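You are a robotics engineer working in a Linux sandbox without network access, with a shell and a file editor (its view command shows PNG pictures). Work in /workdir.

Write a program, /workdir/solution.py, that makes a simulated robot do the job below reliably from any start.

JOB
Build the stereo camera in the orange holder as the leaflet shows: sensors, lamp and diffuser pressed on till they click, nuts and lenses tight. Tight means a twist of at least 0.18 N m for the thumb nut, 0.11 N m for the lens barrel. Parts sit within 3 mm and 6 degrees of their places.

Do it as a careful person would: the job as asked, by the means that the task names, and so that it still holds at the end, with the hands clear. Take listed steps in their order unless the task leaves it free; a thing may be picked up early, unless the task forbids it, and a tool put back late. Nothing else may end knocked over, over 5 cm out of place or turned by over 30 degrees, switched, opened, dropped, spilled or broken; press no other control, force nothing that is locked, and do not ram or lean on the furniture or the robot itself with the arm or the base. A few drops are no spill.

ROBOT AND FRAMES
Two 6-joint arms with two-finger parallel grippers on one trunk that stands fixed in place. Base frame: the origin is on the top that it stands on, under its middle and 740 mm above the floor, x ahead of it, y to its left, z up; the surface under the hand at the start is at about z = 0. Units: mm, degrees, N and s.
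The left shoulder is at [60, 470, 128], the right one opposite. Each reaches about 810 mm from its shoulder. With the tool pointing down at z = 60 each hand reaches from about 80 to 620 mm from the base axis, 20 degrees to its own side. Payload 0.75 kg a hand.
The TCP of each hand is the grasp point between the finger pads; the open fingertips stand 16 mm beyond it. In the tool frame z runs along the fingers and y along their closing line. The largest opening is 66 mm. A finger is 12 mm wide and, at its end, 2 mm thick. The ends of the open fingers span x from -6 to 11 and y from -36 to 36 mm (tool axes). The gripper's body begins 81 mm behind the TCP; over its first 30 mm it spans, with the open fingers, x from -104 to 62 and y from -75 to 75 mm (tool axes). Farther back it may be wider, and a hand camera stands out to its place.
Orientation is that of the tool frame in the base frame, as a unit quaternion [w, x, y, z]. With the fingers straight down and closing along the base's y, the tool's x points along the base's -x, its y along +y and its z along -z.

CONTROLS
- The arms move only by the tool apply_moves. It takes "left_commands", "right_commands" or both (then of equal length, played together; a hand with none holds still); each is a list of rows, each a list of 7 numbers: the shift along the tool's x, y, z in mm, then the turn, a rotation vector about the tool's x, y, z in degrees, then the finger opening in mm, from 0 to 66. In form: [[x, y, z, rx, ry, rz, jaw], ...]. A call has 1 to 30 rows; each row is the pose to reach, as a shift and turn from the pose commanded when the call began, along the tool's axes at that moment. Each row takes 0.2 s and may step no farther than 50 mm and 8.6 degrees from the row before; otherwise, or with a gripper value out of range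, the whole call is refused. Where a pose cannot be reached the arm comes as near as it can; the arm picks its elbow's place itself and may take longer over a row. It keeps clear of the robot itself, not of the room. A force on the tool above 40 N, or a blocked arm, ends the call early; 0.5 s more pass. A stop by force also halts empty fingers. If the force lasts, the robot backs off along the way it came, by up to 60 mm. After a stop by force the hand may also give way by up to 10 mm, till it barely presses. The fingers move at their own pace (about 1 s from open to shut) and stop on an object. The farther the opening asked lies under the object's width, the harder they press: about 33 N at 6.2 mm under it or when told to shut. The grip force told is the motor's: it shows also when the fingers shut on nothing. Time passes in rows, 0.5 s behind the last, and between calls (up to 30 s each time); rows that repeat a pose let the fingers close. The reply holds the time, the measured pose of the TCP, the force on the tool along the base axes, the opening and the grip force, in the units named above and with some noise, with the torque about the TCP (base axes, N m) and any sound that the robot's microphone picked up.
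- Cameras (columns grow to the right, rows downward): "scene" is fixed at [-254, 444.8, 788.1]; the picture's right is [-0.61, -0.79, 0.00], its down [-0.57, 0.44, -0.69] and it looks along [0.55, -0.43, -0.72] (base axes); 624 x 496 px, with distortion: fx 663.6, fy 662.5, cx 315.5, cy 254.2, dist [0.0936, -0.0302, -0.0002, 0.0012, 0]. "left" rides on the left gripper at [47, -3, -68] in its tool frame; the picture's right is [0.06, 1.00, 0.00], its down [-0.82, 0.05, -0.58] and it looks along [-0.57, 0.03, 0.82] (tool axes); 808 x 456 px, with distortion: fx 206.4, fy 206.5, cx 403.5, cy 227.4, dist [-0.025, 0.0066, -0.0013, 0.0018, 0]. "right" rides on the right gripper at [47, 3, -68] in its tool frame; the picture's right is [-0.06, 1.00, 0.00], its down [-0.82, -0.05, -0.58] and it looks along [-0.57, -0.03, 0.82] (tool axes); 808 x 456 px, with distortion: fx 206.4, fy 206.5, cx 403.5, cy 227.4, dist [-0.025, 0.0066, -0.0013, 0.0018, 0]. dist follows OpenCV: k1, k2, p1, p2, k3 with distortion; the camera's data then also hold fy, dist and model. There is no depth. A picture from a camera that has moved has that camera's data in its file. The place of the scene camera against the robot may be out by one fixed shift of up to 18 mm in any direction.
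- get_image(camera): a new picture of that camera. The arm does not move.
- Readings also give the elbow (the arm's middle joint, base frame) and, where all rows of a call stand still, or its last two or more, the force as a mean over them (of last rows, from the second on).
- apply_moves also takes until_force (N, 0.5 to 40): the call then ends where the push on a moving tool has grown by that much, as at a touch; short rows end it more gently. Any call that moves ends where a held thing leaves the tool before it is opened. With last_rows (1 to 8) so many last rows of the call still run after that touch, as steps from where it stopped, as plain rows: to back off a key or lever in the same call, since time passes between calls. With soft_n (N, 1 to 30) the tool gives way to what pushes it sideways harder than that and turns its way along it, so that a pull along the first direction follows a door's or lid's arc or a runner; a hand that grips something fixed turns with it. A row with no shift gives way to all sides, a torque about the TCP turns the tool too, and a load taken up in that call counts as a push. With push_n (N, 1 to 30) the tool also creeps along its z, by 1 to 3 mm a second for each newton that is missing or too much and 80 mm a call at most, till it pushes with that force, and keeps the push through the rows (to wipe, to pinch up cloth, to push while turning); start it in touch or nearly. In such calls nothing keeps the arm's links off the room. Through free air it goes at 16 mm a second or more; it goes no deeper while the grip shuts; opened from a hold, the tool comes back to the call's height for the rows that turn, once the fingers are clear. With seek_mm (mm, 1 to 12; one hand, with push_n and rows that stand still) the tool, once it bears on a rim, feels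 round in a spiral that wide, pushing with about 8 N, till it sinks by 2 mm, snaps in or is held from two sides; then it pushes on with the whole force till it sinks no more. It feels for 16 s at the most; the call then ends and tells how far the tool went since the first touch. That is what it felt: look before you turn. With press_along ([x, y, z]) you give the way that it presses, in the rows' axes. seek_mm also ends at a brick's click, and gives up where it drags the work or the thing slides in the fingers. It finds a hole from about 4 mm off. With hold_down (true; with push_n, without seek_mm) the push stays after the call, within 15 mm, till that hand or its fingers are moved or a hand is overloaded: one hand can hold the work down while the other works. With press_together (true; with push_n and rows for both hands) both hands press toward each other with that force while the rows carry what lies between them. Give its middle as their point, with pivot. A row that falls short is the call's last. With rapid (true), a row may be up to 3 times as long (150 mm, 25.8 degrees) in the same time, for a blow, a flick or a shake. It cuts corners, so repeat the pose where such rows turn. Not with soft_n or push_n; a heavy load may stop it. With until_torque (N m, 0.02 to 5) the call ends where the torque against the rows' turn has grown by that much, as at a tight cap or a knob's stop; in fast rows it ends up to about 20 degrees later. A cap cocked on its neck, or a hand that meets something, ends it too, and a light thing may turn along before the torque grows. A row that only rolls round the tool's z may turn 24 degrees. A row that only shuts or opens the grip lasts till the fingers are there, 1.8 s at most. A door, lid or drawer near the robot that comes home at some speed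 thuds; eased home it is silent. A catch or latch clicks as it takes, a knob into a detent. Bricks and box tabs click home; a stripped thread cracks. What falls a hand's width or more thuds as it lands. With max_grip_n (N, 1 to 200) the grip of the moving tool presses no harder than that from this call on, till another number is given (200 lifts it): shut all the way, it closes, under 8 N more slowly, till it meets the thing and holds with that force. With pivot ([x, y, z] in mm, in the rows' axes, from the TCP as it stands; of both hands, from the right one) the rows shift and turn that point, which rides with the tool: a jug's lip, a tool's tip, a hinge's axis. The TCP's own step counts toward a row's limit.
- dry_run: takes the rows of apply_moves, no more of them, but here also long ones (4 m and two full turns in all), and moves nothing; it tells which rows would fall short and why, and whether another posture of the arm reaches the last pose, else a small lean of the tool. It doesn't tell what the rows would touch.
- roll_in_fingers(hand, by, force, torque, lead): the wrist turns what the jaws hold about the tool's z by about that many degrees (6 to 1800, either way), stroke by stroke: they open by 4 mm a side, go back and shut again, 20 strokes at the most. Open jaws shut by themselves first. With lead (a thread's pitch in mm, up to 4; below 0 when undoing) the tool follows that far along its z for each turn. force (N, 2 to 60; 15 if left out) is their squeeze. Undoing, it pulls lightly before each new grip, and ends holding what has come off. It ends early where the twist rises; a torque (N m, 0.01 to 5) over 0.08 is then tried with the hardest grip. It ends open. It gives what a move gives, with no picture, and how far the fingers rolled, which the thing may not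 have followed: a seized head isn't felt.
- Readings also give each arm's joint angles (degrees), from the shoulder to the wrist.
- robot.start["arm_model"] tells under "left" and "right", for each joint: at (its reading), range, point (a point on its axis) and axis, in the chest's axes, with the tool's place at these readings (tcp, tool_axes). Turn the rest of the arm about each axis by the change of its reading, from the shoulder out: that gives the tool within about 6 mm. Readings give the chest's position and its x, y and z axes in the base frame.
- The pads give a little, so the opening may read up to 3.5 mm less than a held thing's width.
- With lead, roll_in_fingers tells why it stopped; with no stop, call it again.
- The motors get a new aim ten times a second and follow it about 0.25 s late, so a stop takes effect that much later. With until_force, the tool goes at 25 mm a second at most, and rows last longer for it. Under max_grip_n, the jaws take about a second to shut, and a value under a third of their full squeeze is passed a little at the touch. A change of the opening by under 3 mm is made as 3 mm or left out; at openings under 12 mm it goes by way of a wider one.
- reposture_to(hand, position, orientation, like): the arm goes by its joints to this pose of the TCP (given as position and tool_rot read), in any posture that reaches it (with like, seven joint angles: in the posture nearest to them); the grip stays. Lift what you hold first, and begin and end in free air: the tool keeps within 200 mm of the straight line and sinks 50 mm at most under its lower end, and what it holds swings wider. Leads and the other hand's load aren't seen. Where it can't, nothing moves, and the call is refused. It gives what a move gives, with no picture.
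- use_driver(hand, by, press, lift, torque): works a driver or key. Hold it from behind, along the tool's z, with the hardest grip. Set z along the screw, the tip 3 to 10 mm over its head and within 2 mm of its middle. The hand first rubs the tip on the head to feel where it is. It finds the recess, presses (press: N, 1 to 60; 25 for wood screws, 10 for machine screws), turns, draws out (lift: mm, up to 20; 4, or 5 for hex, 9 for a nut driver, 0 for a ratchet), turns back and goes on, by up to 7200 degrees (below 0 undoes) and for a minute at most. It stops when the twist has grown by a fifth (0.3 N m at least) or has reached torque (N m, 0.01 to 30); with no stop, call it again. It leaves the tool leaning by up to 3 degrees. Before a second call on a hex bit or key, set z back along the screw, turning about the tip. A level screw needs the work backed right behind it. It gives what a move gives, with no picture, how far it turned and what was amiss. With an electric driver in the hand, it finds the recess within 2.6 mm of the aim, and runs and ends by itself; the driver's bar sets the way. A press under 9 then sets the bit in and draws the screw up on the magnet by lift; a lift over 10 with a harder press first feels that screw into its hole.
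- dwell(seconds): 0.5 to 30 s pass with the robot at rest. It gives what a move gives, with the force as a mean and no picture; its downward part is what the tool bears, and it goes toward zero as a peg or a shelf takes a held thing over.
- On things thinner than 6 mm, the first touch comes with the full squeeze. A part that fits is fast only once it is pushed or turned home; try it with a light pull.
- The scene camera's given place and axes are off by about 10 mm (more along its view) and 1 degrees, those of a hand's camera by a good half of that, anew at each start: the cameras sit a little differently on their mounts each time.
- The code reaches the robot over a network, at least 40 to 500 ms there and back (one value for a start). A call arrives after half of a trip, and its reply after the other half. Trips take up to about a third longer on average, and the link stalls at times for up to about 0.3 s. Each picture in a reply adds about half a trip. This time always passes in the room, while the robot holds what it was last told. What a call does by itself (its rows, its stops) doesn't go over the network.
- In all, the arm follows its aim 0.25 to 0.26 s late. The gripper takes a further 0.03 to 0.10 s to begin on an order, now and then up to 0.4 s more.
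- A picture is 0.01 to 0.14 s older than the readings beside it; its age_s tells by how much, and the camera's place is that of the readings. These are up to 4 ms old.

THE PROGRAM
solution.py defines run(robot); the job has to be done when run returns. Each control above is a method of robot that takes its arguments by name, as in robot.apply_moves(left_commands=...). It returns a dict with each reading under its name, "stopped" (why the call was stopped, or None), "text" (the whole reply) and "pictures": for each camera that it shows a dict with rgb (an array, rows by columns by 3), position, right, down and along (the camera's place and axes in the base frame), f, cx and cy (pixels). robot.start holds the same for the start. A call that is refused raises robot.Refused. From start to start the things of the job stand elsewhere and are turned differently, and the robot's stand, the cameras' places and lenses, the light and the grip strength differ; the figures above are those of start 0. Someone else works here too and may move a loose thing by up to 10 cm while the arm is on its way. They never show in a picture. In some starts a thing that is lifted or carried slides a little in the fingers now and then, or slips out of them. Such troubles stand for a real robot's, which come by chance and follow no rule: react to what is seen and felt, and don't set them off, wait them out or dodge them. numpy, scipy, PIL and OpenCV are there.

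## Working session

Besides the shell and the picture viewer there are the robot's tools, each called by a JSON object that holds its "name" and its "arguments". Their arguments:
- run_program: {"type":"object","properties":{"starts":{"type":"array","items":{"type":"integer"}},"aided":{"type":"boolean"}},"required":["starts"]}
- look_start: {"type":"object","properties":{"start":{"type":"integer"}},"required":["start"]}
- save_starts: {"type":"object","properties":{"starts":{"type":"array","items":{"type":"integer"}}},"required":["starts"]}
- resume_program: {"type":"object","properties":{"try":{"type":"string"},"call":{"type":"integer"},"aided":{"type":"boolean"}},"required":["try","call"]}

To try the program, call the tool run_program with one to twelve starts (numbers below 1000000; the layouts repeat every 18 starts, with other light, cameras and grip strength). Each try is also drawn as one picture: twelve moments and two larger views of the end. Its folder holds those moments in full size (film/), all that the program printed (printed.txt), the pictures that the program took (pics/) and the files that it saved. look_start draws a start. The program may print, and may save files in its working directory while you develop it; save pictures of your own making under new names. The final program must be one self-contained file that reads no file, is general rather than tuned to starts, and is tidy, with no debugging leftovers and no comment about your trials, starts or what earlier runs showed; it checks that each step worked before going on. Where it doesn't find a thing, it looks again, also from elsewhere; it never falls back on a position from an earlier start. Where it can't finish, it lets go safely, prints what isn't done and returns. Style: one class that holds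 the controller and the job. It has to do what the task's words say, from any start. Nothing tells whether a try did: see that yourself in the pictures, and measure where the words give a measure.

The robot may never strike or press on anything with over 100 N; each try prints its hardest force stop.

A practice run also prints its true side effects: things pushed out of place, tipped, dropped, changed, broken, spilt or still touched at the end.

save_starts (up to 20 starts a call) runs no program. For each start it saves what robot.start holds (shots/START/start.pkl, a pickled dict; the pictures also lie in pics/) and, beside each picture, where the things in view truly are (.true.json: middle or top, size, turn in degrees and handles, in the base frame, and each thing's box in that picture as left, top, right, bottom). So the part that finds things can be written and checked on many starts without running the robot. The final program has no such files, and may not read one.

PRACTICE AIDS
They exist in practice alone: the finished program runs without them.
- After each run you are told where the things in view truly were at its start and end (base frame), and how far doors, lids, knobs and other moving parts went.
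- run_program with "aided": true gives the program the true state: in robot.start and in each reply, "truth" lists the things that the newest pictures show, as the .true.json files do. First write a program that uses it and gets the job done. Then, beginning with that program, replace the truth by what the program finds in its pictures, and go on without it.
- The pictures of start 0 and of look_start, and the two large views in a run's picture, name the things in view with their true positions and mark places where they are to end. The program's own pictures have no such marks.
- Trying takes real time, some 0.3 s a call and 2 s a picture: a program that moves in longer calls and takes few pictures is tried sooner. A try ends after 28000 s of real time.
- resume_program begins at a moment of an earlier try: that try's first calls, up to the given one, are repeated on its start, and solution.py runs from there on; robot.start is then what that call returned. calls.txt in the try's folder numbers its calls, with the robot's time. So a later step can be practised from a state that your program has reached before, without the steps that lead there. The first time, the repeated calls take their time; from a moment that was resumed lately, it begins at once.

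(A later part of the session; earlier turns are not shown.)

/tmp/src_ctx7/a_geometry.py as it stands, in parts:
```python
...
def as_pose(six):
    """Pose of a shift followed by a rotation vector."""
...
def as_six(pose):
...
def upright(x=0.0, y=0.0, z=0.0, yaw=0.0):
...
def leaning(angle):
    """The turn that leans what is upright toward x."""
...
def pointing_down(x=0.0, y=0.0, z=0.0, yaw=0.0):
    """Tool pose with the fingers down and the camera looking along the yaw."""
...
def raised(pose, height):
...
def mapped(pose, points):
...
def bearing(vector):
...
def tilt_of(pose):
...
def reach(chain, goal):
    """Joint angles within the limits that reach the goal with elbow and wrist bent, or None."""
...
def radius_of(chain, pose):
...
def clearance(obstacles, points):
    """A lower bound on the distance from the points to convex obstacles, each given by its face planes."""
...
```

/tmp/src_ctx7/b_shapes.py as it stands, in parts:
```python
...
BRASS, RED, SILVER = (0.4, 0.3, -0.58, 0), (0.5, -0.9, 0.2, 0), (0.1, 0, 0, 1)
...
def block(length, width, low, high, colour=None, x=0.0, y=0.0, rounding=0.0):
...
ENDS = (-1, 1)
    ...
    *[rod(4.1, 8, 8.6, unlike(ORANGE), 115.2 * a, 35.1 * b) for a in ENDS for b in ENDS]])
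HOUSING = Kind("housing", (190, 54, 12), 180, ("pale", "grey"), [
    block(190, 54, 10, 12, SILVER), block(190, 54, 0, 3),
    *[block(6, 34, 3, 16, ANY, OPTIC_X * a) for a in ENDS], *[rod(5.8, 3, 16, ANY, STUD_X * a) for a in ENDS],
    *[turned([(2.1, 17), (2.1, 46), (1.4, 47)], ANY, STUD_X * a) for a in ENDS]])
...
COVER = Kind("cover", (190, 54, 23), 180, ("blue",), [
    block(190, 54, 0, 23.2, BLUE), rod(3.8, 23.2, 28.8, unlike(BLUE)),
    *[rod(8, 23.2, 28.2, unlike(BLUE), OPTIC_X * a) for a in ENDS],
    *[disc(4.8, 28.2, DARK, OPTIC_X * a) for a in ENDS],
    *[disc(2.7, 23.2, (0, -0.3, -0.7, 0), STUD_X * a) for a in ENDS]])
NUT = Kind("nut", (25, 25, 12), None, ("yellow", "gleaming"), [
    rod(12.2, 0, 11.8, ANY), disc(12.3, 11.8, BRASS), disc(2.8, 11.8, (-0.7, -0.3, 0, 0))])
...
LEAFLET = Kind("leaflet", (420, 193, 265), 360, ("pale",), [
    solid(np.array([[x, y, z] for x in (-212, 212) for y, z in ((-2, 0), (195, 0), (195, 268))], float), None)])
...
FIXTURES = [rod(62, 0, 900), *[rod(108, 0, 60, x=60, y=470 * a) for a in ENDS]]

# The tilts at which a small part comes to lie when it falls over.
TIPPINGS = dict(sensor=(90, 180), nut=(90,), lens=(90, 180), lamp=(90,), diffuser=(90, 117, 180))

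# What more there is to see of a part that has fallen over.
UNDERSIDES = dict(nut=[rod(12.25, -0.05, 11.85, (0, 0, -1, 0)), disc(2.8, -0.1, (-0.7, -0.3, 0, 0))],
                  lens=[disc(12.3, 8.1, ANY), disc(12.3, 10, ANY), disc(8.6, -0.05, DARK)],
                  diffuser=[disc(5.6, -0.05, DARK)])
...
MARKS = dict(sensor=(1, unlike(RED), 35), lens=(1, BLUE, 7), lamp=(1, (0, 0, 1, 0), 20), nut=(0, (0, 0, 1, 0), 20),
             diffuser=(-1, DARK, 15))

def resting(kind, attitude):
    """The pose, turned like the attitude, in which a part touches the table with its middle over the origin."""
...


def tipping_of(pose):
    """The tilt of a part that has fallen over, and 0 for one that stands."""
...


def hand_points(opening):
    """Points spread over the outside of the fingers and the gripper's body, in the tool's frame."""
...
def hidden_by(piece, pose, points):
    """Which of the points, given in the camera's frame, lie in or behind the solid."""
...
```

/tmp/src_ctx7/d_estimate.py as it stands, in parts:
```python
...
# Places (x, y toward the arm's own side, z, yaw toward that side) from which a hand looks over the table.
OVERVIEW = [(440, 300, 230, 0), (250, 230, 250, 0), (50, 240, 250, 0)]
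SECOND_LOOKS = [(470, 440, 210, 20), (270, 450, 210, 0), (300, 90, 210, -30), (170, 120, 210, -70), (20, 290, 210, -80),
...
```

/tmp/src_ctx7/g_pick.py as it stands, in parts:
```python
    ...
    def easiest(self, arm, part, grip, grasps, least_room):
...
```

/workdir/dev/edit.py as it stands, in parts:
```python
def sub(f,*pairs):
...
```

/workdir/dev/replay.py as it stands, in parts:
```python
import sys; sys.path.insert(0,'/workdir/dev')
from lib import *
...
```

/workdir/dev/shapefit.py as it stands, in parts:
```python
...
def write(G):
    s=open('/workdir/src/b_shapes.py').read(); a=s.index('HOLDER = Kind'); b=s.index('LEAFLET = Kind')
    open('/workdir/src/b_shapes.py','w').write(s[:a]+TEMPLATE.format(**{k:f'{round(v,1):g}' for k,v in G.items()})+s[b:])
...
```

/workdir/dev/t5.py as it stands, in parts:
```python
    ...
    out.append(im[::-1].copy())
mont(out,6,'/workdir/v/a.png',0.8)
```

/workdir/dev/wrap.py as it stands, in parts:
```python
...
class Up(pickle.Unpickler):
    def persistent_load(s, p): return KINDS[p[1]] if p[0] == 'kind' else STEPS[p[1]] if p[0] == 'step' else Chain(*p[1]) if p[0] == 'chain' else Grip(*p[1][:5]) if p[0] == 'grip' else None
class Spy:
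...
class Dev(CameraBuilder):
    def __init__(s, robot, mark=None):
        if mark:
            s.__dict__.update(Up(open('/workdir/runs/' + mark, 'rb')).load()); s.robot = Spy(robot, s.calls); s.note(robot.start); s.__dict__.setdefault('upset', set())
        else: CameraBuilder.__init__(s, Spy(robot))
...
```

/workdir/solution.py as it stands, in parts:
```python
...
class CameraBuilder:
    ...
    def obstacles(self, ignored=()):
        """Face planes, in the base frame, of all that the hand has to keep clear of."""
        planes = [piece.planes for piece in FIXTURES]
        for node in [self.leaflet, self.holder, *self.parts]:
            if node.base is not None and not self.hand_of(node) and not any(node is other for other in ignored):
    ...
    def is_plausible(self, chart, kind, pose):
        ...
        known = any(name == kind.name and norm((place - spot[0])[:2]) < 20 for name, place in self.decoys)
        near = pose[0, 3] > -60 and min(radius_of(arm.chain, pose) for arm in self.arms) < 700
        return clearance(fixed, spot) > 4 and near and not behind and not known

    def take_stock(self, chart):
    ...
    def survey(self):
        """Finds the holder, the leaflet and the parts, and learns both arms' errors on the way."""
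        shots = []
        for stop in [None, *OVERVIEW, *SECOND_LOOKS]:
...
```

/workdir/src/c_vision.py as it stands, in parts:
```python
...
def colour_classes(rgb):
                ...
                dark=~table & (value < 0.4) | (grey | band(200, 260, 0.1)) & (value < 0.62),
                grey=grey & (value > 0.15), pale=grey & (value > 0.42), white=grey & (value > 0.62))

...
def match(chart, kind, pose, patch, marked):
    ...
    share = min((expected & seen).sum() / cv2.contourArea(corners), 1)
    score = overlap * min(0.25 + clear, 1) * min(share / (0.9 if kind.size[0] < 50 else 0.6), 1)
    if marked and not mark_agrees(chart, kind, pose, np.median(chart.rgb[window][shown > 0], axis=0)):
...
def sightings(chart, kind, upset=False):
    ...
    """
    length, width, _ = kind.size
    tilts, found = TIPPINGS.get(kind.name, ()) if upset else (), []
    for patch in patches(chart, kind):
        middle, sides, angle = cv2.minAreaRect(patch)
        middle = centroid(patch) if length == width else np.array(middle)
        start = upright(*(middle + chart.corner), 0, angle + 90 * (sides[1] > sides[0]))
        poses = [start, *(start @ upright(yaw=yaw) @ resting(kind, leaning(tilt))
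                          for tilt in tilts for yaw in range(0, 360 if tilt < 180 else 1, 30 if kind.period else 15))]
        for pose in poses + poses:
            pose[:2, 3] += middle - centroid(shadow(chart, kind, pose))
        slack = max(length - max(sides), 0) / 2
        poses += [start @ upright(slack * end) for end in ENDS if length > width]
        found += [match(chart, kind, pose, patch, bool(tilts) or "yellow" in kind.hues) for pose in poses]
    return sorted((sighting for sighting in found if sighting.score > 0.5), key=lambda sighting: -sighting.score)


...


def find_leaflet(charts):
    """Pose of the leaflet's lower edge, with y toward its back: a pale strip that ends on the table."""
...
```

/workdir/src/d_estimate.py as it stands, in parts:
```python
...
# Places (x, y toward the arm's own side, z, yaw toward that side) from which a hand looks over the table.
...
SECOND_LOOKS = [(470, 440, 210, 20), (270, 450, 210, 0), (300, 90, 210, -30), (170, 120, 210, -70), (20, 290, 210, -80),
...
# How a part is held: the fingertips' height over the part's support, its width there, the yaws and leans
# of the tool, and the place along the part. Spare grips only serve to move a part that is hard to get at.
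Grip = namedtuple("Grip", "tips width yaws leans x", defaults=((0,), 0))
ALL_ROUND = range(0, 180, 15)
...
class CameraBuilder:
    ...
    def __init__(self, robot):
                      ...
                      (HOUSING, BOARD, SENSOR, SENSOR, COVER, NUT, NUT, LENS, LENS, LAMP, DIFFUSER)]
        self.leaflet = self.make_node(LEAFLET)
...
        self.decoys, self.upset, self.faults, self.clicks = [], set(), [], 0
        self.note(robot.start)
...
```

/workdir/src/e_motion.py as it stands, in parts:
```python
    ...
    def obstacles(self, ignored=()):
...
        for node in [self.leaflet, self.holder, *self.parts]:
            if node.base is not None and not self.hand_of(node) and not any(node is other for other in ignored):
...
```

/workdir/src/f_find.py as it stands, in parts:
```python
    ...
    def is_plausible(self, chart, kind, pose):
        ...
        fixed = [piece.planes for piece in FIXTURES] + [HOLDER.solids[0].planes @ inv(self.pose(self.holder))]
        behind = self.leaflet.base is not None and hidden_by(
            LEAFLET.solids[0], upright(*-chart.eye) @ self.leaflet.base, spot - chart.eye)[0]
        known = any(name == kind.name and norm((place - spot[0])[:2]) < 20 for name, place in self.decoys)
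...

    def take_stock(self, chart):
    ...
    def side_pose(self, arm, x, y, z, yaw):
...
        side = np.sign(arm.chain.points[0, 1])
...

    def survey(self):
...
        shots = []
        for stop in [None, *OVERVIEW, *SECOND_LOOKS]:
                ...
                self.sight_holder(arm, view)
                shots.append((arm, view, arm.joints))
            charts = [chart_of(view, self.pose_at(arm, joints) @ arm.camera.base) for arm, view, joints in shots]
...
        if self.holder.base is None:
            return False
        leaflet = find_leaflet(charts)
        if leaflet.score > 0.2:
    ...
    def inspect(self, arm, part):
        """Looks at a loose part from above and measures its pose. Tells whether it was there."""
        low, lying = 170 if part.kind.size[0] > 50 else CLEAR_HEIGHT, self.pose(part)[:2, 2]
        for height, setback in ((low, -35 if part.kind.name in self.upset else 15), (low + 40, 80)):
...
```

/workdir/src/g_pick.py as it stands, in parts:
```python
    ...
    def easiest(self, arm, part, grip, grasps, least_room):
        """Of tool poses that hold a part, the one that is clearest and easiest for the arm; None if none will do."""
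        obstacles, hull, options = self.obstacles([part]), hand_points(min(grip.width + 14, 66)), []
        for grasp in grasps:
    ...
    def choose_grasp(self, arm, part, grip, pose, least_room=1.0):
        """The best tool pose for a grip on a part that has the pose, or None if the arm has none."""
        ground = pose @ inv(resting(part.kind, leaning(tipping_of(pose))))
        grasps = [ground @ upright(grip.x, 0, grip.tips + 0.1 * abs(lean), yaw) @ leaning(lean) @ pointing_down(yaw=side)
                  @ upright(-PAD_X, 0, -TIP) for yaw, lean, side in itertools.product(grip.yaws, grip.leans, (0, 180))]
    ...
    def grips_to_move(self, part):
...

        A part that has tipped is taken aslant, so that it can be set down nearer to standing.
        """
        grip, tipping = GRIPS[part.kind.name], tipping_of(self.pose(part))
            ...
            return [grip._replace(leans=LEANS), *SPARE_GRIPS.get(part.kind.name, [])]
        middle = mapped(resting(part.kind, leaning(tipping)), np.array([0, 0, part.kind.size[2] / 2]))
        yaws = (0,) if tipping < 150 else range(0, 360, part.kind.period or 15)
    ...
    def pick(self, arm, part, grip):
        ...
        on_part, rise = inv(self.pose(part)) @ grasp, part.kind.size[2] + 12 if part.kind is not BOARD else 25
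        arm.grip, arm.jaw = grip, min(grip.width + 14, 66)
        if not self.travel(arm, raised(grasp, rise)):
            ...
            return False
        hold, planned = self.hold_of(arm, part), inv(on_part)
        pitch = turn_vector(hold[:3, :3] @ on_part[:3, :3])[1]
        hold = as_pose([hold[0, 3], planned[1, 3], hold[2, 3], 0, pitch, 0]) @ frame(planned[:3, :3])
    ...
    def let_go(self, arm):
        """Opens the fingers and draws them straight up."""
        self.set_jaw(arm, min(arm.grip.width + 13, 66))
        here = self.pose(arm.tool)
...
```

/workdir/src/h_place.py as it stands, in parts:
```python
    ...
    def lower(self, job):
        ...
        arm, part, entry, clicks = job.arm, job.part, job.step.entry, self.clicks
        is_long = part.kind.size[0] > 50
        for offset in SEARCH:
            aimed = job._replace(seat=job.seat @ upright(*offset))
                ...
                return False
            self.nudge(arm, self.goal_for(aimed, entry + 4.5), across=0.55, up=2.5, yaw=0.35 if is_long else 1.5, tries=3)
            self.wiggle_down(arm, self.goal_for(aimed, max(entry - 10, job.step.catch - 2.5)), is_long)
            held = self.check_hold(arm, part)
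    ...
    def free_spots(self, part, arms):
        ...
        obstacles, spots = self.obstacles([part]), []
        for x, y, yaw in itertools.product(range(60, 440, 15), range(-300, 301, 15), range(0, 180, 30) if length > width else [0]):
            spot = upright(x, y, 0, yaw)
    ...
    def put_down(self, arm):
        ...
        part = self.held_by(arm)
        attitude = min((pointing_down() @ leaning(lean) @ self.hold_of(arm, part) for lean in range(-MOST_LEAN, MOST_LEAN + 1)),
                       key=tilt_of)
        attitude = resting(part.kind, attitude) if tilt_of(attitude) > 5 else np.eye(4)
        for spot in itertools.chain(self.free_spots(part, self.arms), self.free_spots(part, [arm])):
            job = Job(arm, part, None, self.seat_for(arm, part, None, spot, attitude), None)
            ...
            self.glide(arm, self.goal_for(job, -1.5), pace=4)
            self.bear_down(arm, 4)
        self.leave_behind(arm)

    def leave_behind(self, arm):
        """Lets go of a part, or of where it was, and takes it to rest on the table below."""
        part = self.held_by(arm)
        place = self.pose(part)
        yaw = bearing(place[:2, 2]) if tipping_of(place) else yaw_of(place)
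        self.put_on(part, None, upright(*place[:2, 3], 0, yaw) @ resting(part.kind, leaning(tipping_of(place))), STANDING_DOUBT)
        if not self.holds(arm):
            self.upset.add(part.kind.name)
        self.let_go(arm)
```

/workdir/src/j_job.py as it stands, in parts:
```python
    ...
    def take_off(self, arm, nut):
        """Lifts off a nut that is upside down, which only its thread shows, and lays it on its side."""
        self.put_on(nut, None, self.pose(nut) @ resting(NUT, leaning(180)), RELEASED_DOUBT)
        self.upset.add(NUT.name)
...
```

```bash
cd /workdir/dev; diff -rq /workdir/src /tmp/src_ctx7; cat > /tmp/e1.py <<'E'
import sys; sys.path.insert(0,'/workdir/dev')
from edit import *
sub('c_vision.py','''def find_leaflet(charts):''','''def table_bounds(charts):
    """Least and greatest x and y of the table, as far as the charts show it."""
    inner = [cv2.erode(chart.classes["table"].astype(np.uint8), np.ones((21, 21))) for chart in charts]
    spots = np.vstack([[0, 0], *(np.argwhere(cells.T) + chart.corner for cells, chart in zip(inner, charts))])
    return spots.min(0) - 10, spots.max(0) + 10


def find_leaflet(charts):''')
sub('d_estimate.py','OVERVIEW = [(440, 300, 230, 0), (250, 230, 250, 0), (50, 240, 250, 0)]','OVERVIEW = [(50, 240, 250, 0), (250, 230, 250, 0), (440, 300, 230, 0)]',
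 '''        self.leaflet = self.make_node(LEAFLET)
''','''        self.leaflet = self.make_node(LEAFLET)
        self.table = None
''')
sub('e_motion.py','''        """Face planes, in the base frame, of all that the hand has to keep clear of."""
        planes = [piece.planes for piece in FIXTURES]
''','''        """Face planes, in the base frame, of all that the hand has to keep clear of. A wall backs the table."""
        planes = [np.array([[-1, 0, 0, self.table[1][0]]]), *(piece.planes for piece in FIXTURES)]
''')
sub('f_find.py','''        near = pose[0, 3] > -60 and min(radius_of(arm.chain, pose) for arm in self.arms) < 700
        return clearance(fixed, spot) > 4 and near and not behind and not known
''','''        near = min(radius_of(arm.chain, pose) for arm in self.arms) < 700
        on_table = np.all((self.table[0] < pose[:2, 3]) & (pose[:2, 3] < self.table[1] - 10))
        return clearance(fixed, spot) > 4 and near and on_table and not behind and not known
''','''        side = np.sign(arm.chain.points[0, 1])
        return self.within_reach(arm, pointing_down(x, y * side, z, yaw * side))
''','''        """A pose given toward the arm's own side, drawn back from the wall and to within reach."""
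        side = np.sign(arm.chain.points[0, 1])
        return self.within_reach(arm, pointing_down(min(x, max(self.table[1][0] - 145, 250)), y * side, z, yaw * side))
''','''        """Finds the holder, the leaflet and the parts, and learns both arms' errors on the way."""
''','''        """Finds the table's edges, the holder, the leaflet and the parts, and learns both arms' errors on the way."""
''','''                shots.append((arm, view, arm.joints))
        if self.holder.base is None:
            return False
        charts = [chart_of(view, self.pose_at(arm, joints) @ arm.camera.base) for arm, view, joints in shots]
''','''                shots.append((arm, view, arm.joints))
            charts = [chart_of(view, self.pose_at(arm, joints) @ arm.camera.base) for arm, view, joints in shots]
            self.table = table_bounds(charts)
        if self.holder.base is None:
            return False
''')
E
python3 /tmp/e1.py; cat replay.py | head -60
```

```text
import sys; sys.path.insert(0,'/workdir/dev')
from lib import *
exec(open('/workdir/dev/wrap.py').read().split('class Spy')[0])
def restore(path):
    S=Up(open('/workdir/runs/'+path,'rb')).load(); c=CameraBuilder.__new__(CameraBuilder); c.__dict__.update(S); return c
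def record(run,n):
    r=pickle.load(open(f'/workdir/runs/{run}/fit{n:04d}.pkl','rb')); f,cc,d,cov=r['view']
    r['v']=View(r['rgb'].astype(np.float32),f,cc,d,np.unpackbits(cov)[:r['rgb'][...,0].size].reshape(r['rgb'].shape[:2])); return r
def fade(c,arm,joints):
    arm.joints=joints; g=globals(); mv=g['make_view']; g['make_view']=lambda *a:None
    CameraBuilder.view_of.__globals__['make_view']=lambda *a:None; c.view_of(arm,None); CameraBuilder.view_of.__globals__['make_view']=mv; g['make_view']=mv
```

```bash
cd /workdir/dev; cat > /tmp/e2.py <<'E'
import sys; sys.path.insert(0,'/workdir/dev')
from edit import *
sub('b_shapes.py','''# The tilts at which a small part comes to lie when it falls over.
TIPPINGS = dict(sensor=(90, 180), nut=(90,), lens=(90, 180), lamp=(90,), diffuser=(90, 117, 180))
''','''# The tilts at which a part comes to lie when it falls over.
TIPPINGS = dict(housing=(90, 127), sensor=(90, 180), cover=(90,), nut=(90,), lens=(90, 180), lamp=(90,),
                diffuser=(90, 117, 180))
''','''UNDERSIDES = dict(nut=[''','''UNDERSIDES = dict(housing=[block(190.2, 54.2, -0.1, 12.1, SILVER)],
                  nut=[''','''def resting(kind, attitude):''','''def is_long(kind):
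    return kind.size[0] > kind.size[1]


def resting(kind, attitude):''','''def tipping_of(pose):''','''def lying(kind, tilt):
    """The pose in which a part rests with its top leaning toward x by the tilt. A long one lies on its long side."""
    return resting(kind, leaning(tilt) @ upright(yaw=90 * (is_long(kind) and tilt > 0)))


def ground_of(kind, pose):
    """The frame on the table in which a part at the pose is lying."""
    return pose @ inv(lying(kind, tipping_of(pose)))


def tipping_of(pose):''')
sub('c_vision.py','''(0.9 if kind.size[0] < 50 else 0.6)''','''(0.6 if is_long(kind) else 0.9)''')
cut('c_vision.py','''    length, width, _ = kind.size
    tilts, found''','''    return sorted((sighting for sighting in found''','''    tilts, found = TIPPINGS.get(kind.name, ()) if upset else (), []
    marked = kind.name in MARKS and (upset or "yellow" in kind.hues)
    yaws = (90, 270) if is_long(kind) else range(0, 360, 30 if kind.period else 15)
    for patch in patches(chart, kind):
        middle, sides, angle = cv2.minAreaRect(patch)
        middle = np.array(middle) if is_long(kind) else centroid(patch)
        start = upright(*(middle + chart.corner), 0, angle + 90 * (sides[1] > sides[0]))
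        poses = [start, *(start @ upright(yaw=yaw) @ lying(kind, tilt) for tilt in tilts for yaw in (yaws if tilt < 180 else [0]))]
        for pose in poses + poses:
            pose[:2, 3] += middle - centroid(shadow(chart, kind, pose))
        slack = max(kind.size[0] - max(sides), 0) / 2
        poses += [pose @ upright(slack * end) for pose in poses for end in ENDS if is_long(kind)]
        found += [match(chart, kind, pose, patch, marked) for pose in poses]
''')
sub('d_estimate.py','''# of the tool, and the place along the part. Spare grips only serve to move a part that is hard to get at.
Grip = namedtuple("Grip", "tips width yaws leans x", defaults=((0,), 0))''','''# of the tool, the place along the part, and how much wider than the part the fingers open. Spare grips only
# serve to move a part that is hard to get at.
Grip = namedtuple("Grip", "tips width yaws leans x gap", defaults=((0,), 0, 14))''')
sub('f_find.py','170 if part.kind.size[0] > 50 else','170 if is_long(part.kind) else')
sub('g_pick.py','hand_points(min(grip.width + 14, 66))','hand_points(min(grip.width + grip.gap, 66))',
'''        ground = pose @ inv(resting(part.kind, leaning(tipping_of(pose))))
''','''        ground = ground_of(part.kind, pose)
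''','''        A part that has tipped is taken aslant, so that it can be set down nearer to standing.
''','''        A small part that has tipped is taken aslant, so that it can be set down nearer to standing, and a
        long one by its upper edge.
''','''        middle = mapped(resting(part.kind, leaning(tipping)), np''','''        if is_long(part.kind):
            return [Grip(33, part.kind.size[2], (90,), x=2, gap=38)]
        middle = mapped(lying(part.kind, tipping), np''','grip, min(grip.width + 14, 66)','grip, min(grip.width + grip.gap, 66)',
'''        hold, planned = self.hold_of(arm, part), inv(on_part)
''','''        if is_long(part.kind) and tipping_of(self.pose(part)):
            on_edge = ground_of(part.kind, self.pose(part)) @ upright(grip.x) @ lying(part.kind, 90)
            self.put_on(part, None, on_edge, STANDING_DOUBT)
            on_part = inv(on_edge) @ grasp
        hold, planned = self.hold_of(arm, part), inv(on_part)
''','min(arm.grip.width + 13, 66)','min(arm.grip.width + arm.grip.gap - 1, 66)')
sub('h_place.py','''        is_long = part.kind.size[0] > 50
''','','yaw=0.35 if is_long else 1.5, tries=3)','yaw=0.35 if is_long(part.kind) else 1.5, tries=3)','job.step.catch - 2.5)), is_long)','job.step.catch - 2.5)), is_long(part.kind))',
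'range(0, 180, 30) if length > width else [0]','range(0, 180, 30) if is_long(part.kind) else [0]',
'''        attitude = min((pointing_down() @ leaning(lean) @ self.hold_of(arm, part) for lean in range(-MOST_LEAN, MOST_LEAN + 1)),
                       key=tilt_of)
        attitude = resting(part.kind, attitude) if tilt_of(attitude) > 5 else np.eye(4)
''','''        attitudes = [pointing_down() @ leaning(lean) @ self.hold_of(arm, part) for lean in range(-MOST_LEAN, MOST_LEAN + 1)]
        on_edge = is_long(part.kind) and tipping_of(attitudes[MOST_LEAN])
        attitude = attitudes[MOST_LEAN] if on_edge else min(attitudes, key=tilt_of)
        attitude = resting(part.kind, attitude) if tilt_of(attitude) > 5 else np.eye(4)
        if on_edge:
            attitude = upright(*attitude[:2, 2] * part.kind.size[1] / 2) @ attitude
''','''            self.bear_down(arm, 4)
        self.leave_behind(arm)
''','''            self.bear_down(arm, 4)
            if on_edge:
                return self.push_over(arm, part, spot)
        self.leave_behind(arm)

    def push_over(self, arm, part, spot):
        """Opens the fingers and, with one of them, tips a long part from its side onto the spot next to it."""
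        sweep = -self.pose(part)[:2, 2] * (arm.grip.gap / 2 + 22)
        self.put_on(part, None, spot, STANDING_DOUBT)
        self.set_jaw(arm, arm.grip.width + arm.grip.gap - 1)
        self.glide(arm, upright(*sweep) @ self.pose(arm.tool), pace=3)
        self.let_go(arm)
''','@ resting(part.kind, leaning(tipping_of(place)))','@ lying(part.kind, tipping_of(place))')
sub('j_job.py','resting(NUT, leaning(180))','lying(NUT, 180)')
sub('dev/wrap.py',"Grip(*p[1][:5])","Grip(*p[1])","s.__dict__.setdefault('upset', set())","s.__dict__.setdefault('upset', set()); s.__dict__.setdefault('table', (np.array([-80, -590]), np.array([600, 590])))")
E
python3 /tmp/e2.py; cat > t6.py <<'E'
from replay import *
run='038_start77'; c=restore(run+'/14.pkl'); c.table=(np.array([-80,-590]),np.array([600,590])); c.upset={'housing'}
part=c.parts[0]; arm=c.arms[0]; ims=[]
for n in (47,49,53,55,65,67,73,90,92,106,108):
    r=record(run,n); fade(c,arm,r['joints']); v=r['v']
    c.put_on(part,None,upright(0,600),STANDING_DOUBT); c.look(arm,view=v)
    ch=chart_of(v,c.pose(arm.camera)); S=[s for s in sightings(ch,HOUSING,True) if c.is_plausible(ch,HOUSING,s.pose)]
    print(n,[(round(s.score,2),round(tilt_of(s.pose)),round(bearing(s.pose[:2,2]))) for s in S[:7]])
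    if S:
        res=[]
        for s in S[:15]:
            c.put_on(part,None,s.pose,STANDING_DOUBT); F=c.fit(arm,v,[part],c.state,c.doubt); res.append((round(s.score+F.support[0],2),round(F.support[0],2),round(tilt_of(s.pose)),round(bearing(s.pose[:2,2])),*c.locate(part,F.state)[0][:2,3].round(),s))
        res.sort(key=lambda e:-e[0]); print('    ',[tuple(map(float,e[:-1])) for e in res[:5]])
        c.put_on(part,None,res[0][-1].pose,STANDING_DOUBT); F=c.fit(arm,v,[part],c.state,c.doubt)
        im=overlay(c,arm,v,[part],F.state,1)
    else: im=np.clip(v.rgb,0,255).astype(np.uint8)
    ims.append(im[:330,200:600])
mont(ims,4,'/workdir/v/a.png',0.85)
E
python3 t6.py
```

```text
47 [(np.float64(0.52), 90, 180), (np.float64(0.52), 90, 0), (np.float64(0.52), 90, 180), (np.float64(0.52), 90, 0)]
     [(0.98, 0.46, 90.0, 180.0, 200.0, -7.0), (0.98, 0.46, 90.0, 180.0, 200.0, -7.0), (0.61, 0.08, 90.0, 0.0, 184.0, 10.0), (0.61, 0.08, 90.0, 0.0, 184.0, 10.0)]
49 []
53 [(np.float64(0.55), 127, 180), (np.float64(0.55), 127, 180), (np.float64(0.55), 127, 180), (np.float64(0.55), 127, 180), (np.float64(0.55), 127, 180), (np.float64(0.55), 127, 180), (np.float64(0.53), 0, 0)]
     [(1.01, 0.46, 127.0, 180.0, 205.0, 21.0), (1.01, 0.46, 127.0, 180.0, 205.0, 21.0), (1.01, 0.46, 127.0, 180.0, 205.0, 21.0), (1.01, 0.46, 127.0, 180.0, 205.0, 21.0), (1.01, 0.46, 127.0, 180.0, 205.0, 21.0)]
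55 [(np.float64(0.67), 127, 180), (np.float64(0.67), 127, 180), (np.float64(0.67), 127, 180), (np.float64(0.67), 127, 180), (np.float64(0.67), 127, 180), (np.float64(0.67), 127, 180), (np.float64(0.62), 90, -179)]
     [(1.3, 0.63, 127.0, 180.0, 203.0, 18.0), (1.3, 0.63, 127.0, 180.0, 203.0, 18.0), (1.3, 0.63, 127.0, 180.0, 203.0, 18.0), (1.3, 0.63, 127.0, 180.0, 203.0, 18.0), (1.3, 0.63, 127.0, 180.0, 203.0, 18.0)]
65 [(np.float64(0.83), 90, -179), (np.float64(0.83), 90, 1), (np.float64(0.83), 90, -179), (np.float64(0.83), 90, -179), (np.float64(0.83), 90, 1), (np.float64(0.83), 90, 1), (np.float64(0.83), 90, -179)]
     [(1.31, 0.51, 127.0, 1.0, 452.0, 141.0), (1.31, 0.51, 127.0, 1.0, 452.0, 141.0), (1.31, 0.51, 127.0, 1.0, 452.0, 141.0), (1.22, 0.39, 90.0, -179.0, 457.0, 143.0), (1.22, 0.39, 90.0, -179.0, 457.0, 143.0)]
67 [(np.float64(0.69), 127, 180), (np.float64(0.69), 127, 180), (np.float64(0.69), 127, 180), (np.float64(0.69), 127, 180), (np.float64(0.69), 127, 180), (np.float64(0.69), 127, 180), (np.float64(0.59), 90, -180)]
     [(1.33, 0.64, 127.0, 180.0, 203.0, 18.0), (1.33, 0.64, 127.0, 180.0, 203.0, 18.0), (1.33, 0.64, 127.0, 180.0, 203.0, 18.0), (1.33, 0.64, 127.0, 180.0, 203.0, 18.0), (1.33, 0.64, 127.0, 180.0, 203.0, 18.0)]
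73 []
90 [(np.float64(0.64), 127, 180), (np.float64(0.64), 127, 180), (np.float64(0.64), 127, 180), (np.float64(0.64), 127, 180), (np.float64(0.64), 127, 180), (np.float64(0.64), 127, 180), (np.float64(0.57), 90, -179)]
     [(1.12, 0.49, 127.0, 180.0, 202.0, 19.0), (1.12, 0.49, 127.0, 180.0, 202.0, 19.0), (1.12, 0.49, 127.0, 180.0, 202.0, 19.0), (1.12, 0.49, 127.0, 180.0, 202.0, 19.0), (1.12, 0.49, 127.0, 180.0, 202.0, 19.0)]
92 [(np.float64(0.74), 90, -179), (np.float64(0.74), 90, 1), (np.float64(0.74), 90, -179), (np.float64(0.74), 90, -179), (np.float64(0.74), 90, 1), (np.float64(0.74), 90, 1), (np.float64(0.74), 90, -179)]
     [(1.2, 0.49, 127.0, 1.0, 451.0, 255.0), (1.2, 0.49, 127.0, 1.0, 451.0, 255.0), (1.2, 0.49, 127.0, 1.0, 451.0, 255.0), (1.12, 0.38, 90.0, -179.0, 456.0, 252.0), (1.12, 0.38, 90.0, -179.0, 456.0, 252.0)]
106 [(np.float64(0.78), 90, -180), (np.float64(0.78), 90, 0), (np.float64(0.78), 90, -180), (np.float64(0.78), 90, -180), (np.float64(0.78), 90, 0), (np.float64(0.78), 90, 0), (np.float64(0.78), 90, -180)]
     [(1.24, 0.5, 127.0, 0.0, 452.0, 127.0), (1.24, 0.5, 127.0, 0.0, 452.0, 127.0), (1.24, 0.5, 127.0, 0.0, 452.0, 127.0), (1.23, 0.45, 90.0, 0.0, 445.0, 125.0), (1.23, 0.45, 90.0, 0.0, 445.0, 125.0)]
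108 [(np.float64(0.66), 127, 180), (np.float64(0.66), 127, 180), (np.float64(0.66), 127, 180), (np.float64(0.66), 127, 180), (np.float64(0.66), 127, 180), (np.float64(0.66), 127, 180), (np.float64(0.61), 127, 0)]
     [(1.24, 0.58, 127.0, 180.0, 203.0, 18.0), (1.24, 0.58, 127.0, 180.0, 203.0, 18.0), (1.24, 0.58, 127.0, 180.0, 203.0, 18.0), (1.24, 0.58, 127.0, 180.0, 203.0, 18.0), (1.24, 0.58, 127.0, 180.0, 203.0, 18.0)]
```

View /workdir/v/a.png

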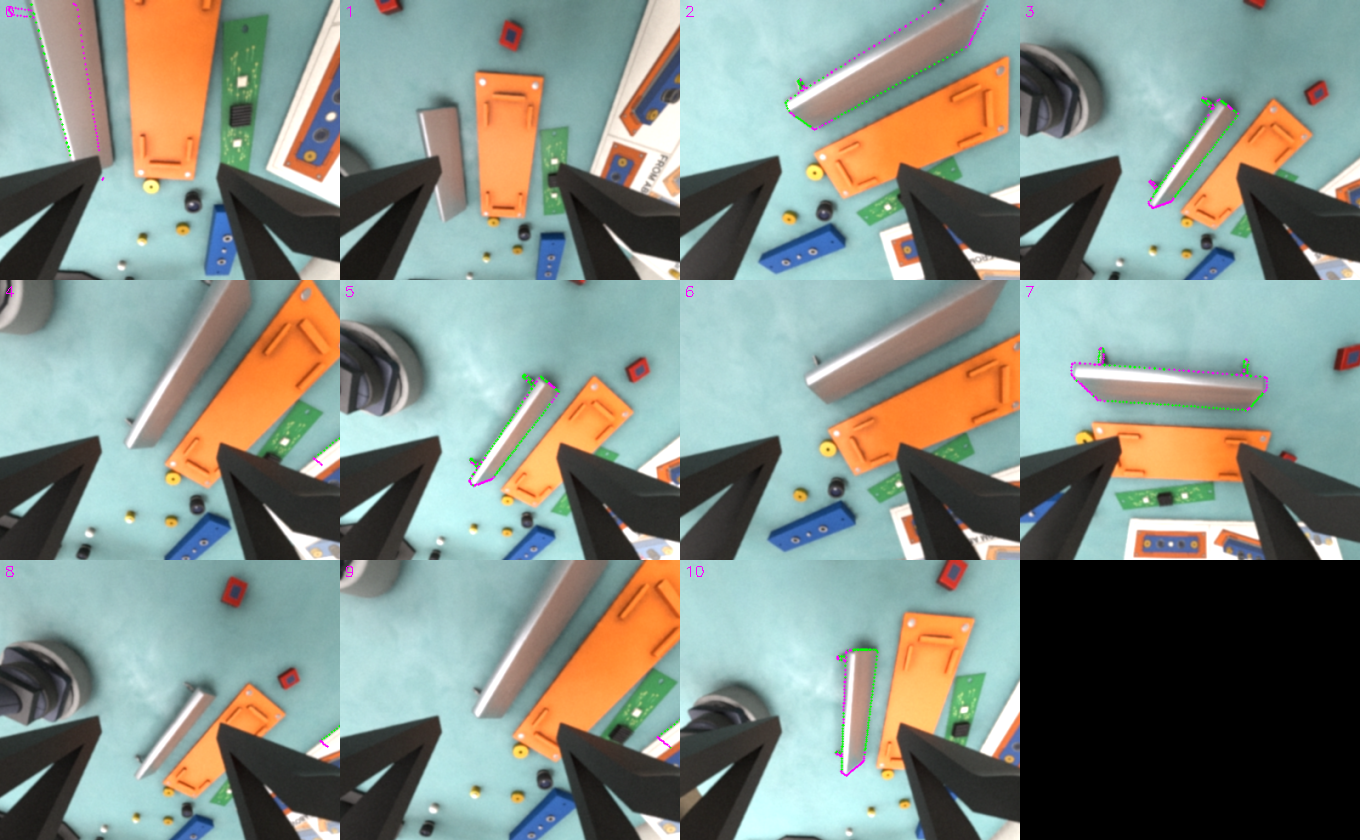

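```bash
cd /workdir/dev; cat > t7.py <<'E'
from replay import *
from scipy.optimize import minimize
import lib
run='038_start77'; c=restore(run+'/14.pkl'); c.table=(np.array([-80,-590]),np.array([600,590])); c.upset={'housing'}
print('leaflet',as_six(c.pose(c.leaflet)))
part=c.parts[0]; arm=c.arms[0]; shots=[]
for n in (47,49,53,55,65,67,73,90,92,106,108):
    r=record(run,n); fade(c,arm,r['joints']); v=r['v']
    c.put_on(part,None,upright(0,600),STANDING_DOUBT); c.look(arm,view=v); shots.append((n,v,arm.joints,c.state.copy(),c.doubt.copy()))
def trial(piece,tilt=127,show=False):
    UNDERSIDES['housing']=piece; out=[]; ims=[]
    for n,v,j,s,d in shots:
        arm.joints=j; c.state=s.copy(); c.doubt=d.copy()
        c.put_on(part,None,upright(203,18,0,180)@lying(HOUSING,tilt),[3,3,.01,.01,.01,2]); F=c.fit(arm,v,[c.holder,part],c.state,c.doubt); out.append(F.support[1])
        if show and n in (53,55,90,108):
            im=overlay(c,arm,v,[part],F.state,3); u=project(v,mapped(inv(c.pose(arm.camera)),np.array([[203,18,25.]])))[0]*3
            x,y=int(np.clip(u[0]-330,0,808*3-660)),int(np.clip(u[1]-250,0,456*3-500)); ims.append(im[y:y+500,x:x+660])
    if show: mont(ims,2,'/workdir/v/a.png')
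    return np.array(out)
for name,p,t in [('r0',[block(190.2,54.2,-.1,12.1,SILVER)],127),('r1.5',[block(190.2,54.2,-.1,12.1,SILVER,rounding=1.5)],127),('r3',[block(190.2,54.2,-.1,12.1,SILVER,rounding=3)],127),('t125',[block(190.2,54.2,-.1,12.1,SILVER,rounding=1.5)],125),('t129',[block(190.2,54.2,-.1,12.1,SILVER,rounding=1.5)],129)]:
    o=trial(p,t); print(name,o.mean().round(2),o)
trial([block(190.2,54.2,-.1,12.1,SILVER)],127,True)
E
python3 t7.py
```

```text
leaflet [440. 140.   0.   0.   0. -89.]
r0 0.59 [0.6  0.71 0.49 0.65 0.6  0.65 0.53 0.5  0.66 0.61 0.52]
r1.5 0.65 [0.96 0.95 0.46 0.66 0.63 0.73 0.4  0.42 0.63 0.57 0.74]
r3 0.65 [0.96 0.93 0.33 0.68 0.58 0.79 0.41 0.38 0.65 0.65 0.74]
t125 0.62 [0.96 0.95 0.36 0.59 0.63 0.76 0.36 0.51 0.53 0.56 0.65]
t129 0.65 [0.96 0.88 0.27 0.7  0.59 0.76 0.5  0.42 0.71 0.55 0.76]
```

View /workdir/v/a.png

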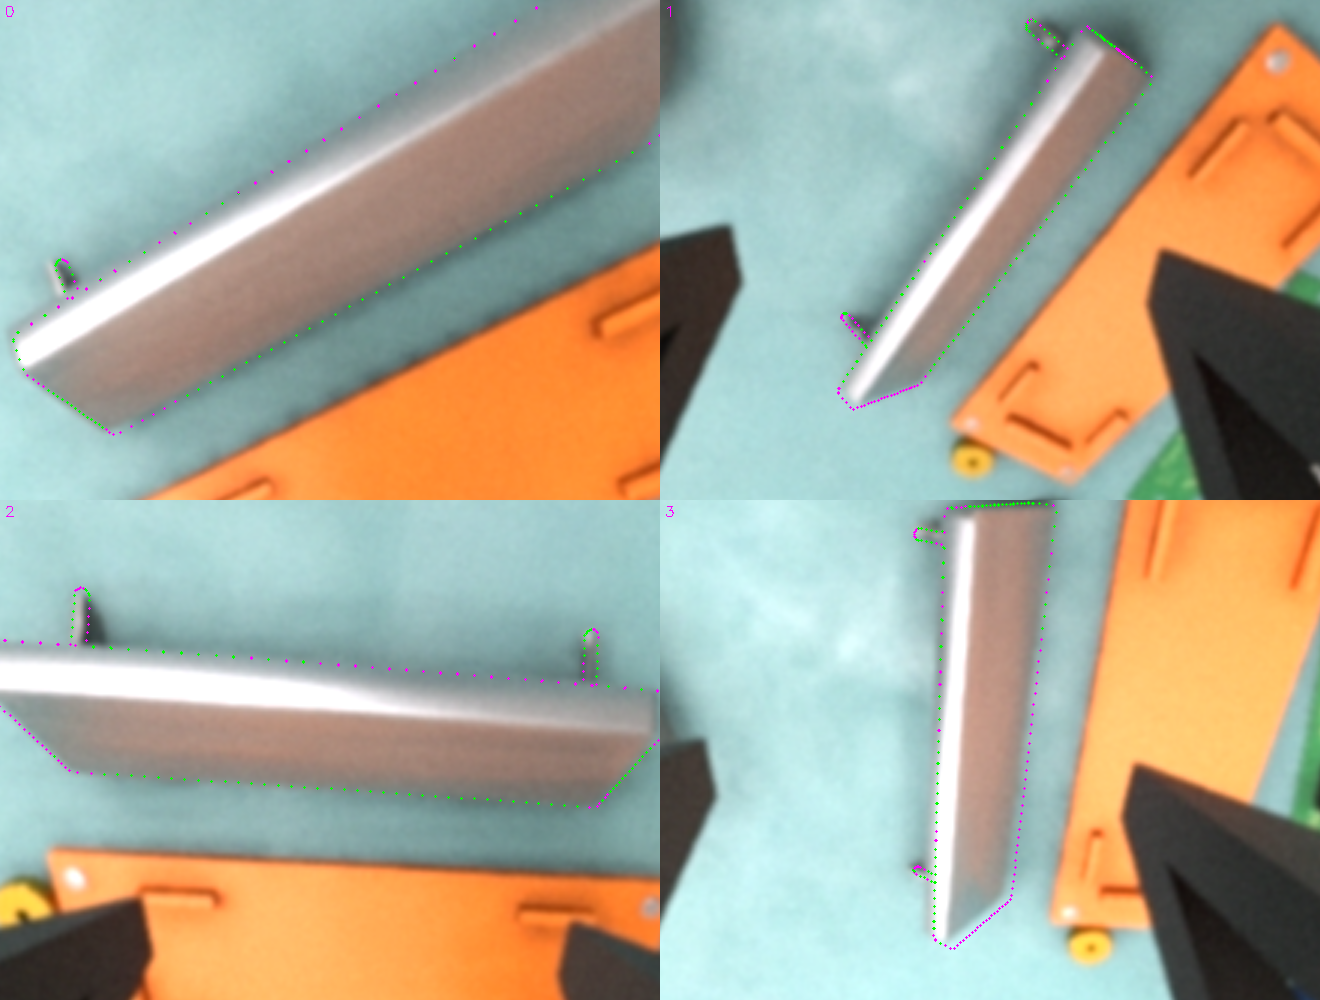

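```bash
cd /workdir/dev; cat > /tmp/e3.py <<'E'
import sys; sys.path.insert(0,'/workdir/dev')
from edit import *
sub('b_shapes.py','housing=[block(190.2, 54.2, -0.1, 12.1, SILVER)]','housing=[block(190.2, 54.2, -0.1, 12.1, SILVER, rounding=1.5)]','("pale", "grey"), [','("pale", "grey", "plain"), [')
sub('c_vision.py','''                grey=grey & (value > 0.15),''','''                plain=~table & (saturation < 0.35) & (value > 0.3),
                grey=grey & (value > 0.15),''')
sub('f_find.py','''        behind = self.leaflet.base is not None and hidden_by(
            LEAFLET.solids[0], upright(*-chart.eye) @ self.leaflet.base, spot - chart.eye)[0]
''','''        behind = self.leaflet.base is not None and hidden_by(
            LEAFLET.solids[0], upright(*-chart.eye) @ self.leaflet.base @ upright(y=5 - kind.size[1] / 2), spot - chart.eye)[0]
''')
E
python3 /tmp/e3.py; cat > exp27.py <<'E'
class Tip(Dev):
    def drop(s, arm, angle):
        part = s.held_by(arm); hold = s.hold_of(arm, part)
        for spot in s.free_spots(part, s.arms):
            grasps = [raised(spot @ upright(yaw=y) @ upright(0, sg * -15, 0) @ as_pose([0, 0, 0, sg * angle, 0, 0]) @ inv(hold), 85) for y in (0, 180) for sg in ENDS]
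            g = s.easiest(arm, part, arm.grip, grasps, 8)
            if g is not None: break
        else: s.log('NO DROP'); return s.put_down(arm)
        s.travel(arm, g); s.set_jaw(arm, 66)
        s.send(arm, [arm.aim @ upright(z=-20), arm.aim @ upright(z=-45)])
        s.put_on(part, None, spot, STANDING_DOUBT); s.upset.add(part.kind.name); s.let_go(arm)
    def inspect(s, arm, part):
        r = Dev.inspect(s, arm, part)
        t = [t for t in s.robot.truth if part.kind.name in t['name']]
        if r: p = s.pose(part); s.log('SEEN', part.kind.name, round(tilt_of(p)), 'to', round(bearing(p[:2, 2])), p[:2, 3].round(), 'sup', round(part.support, 2), 'true', [(k['tilt'], k['centre'], k['yaw']) for k in t])
        else: s.log('SEEN not', part.kind.name, 'true', [(k['tilt'], k['centre'], k['yaw']) for k in t])
        return r
def run(robot):
    import traceback
    c = Tip(robot)
    try:
        c.survey(); c.log('TABLE', c.table)
        start = int(os.getcwd().split('start')[-1])
        for kind in (HOUSING, COVER):
            c.search(kind); part = c.loose(kind)[0]
            for k in range(3):
                arm = next((a for a in c.arms if c.first_grip(a, part, c.grips_to_install(part))), None)
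                if arm and c.fetch(arm, part, c.grips_to_install): break
                if not arm: c.bring_near(part)
            if not c.hand_of(part): continue
            c.drop(arm, (60, 70, 80, 90)[(start + (kind is COVER)) % 4]); c.mark('dropped ' + kind.name)
            for k in range(4):
                c.empty_hands()
                if part.base is None: c.log('LOST'); break
                if not tipping_of(c.pose(part)):
                    arm = min(c.arms, key=lambda arm: radius_of(arm.chain, c.pose(part))); c.make_room(arm); arm.jaw = 66
                    if c.inspect(arm, part) and not tipping_of(c.pose(part)): c.log('STANDS after', k); break
                if part.base is not None: c.bring_near(part)
        c.stand_clear(); c.log('END')
    except Exception: c.log('CRASH', traceback.format_exc()[-1500:]); print('DEV CRASH')
E
cd ..; ./build.sh dev/wrap.py dev/exp27.py
```

```text
(no output)
```

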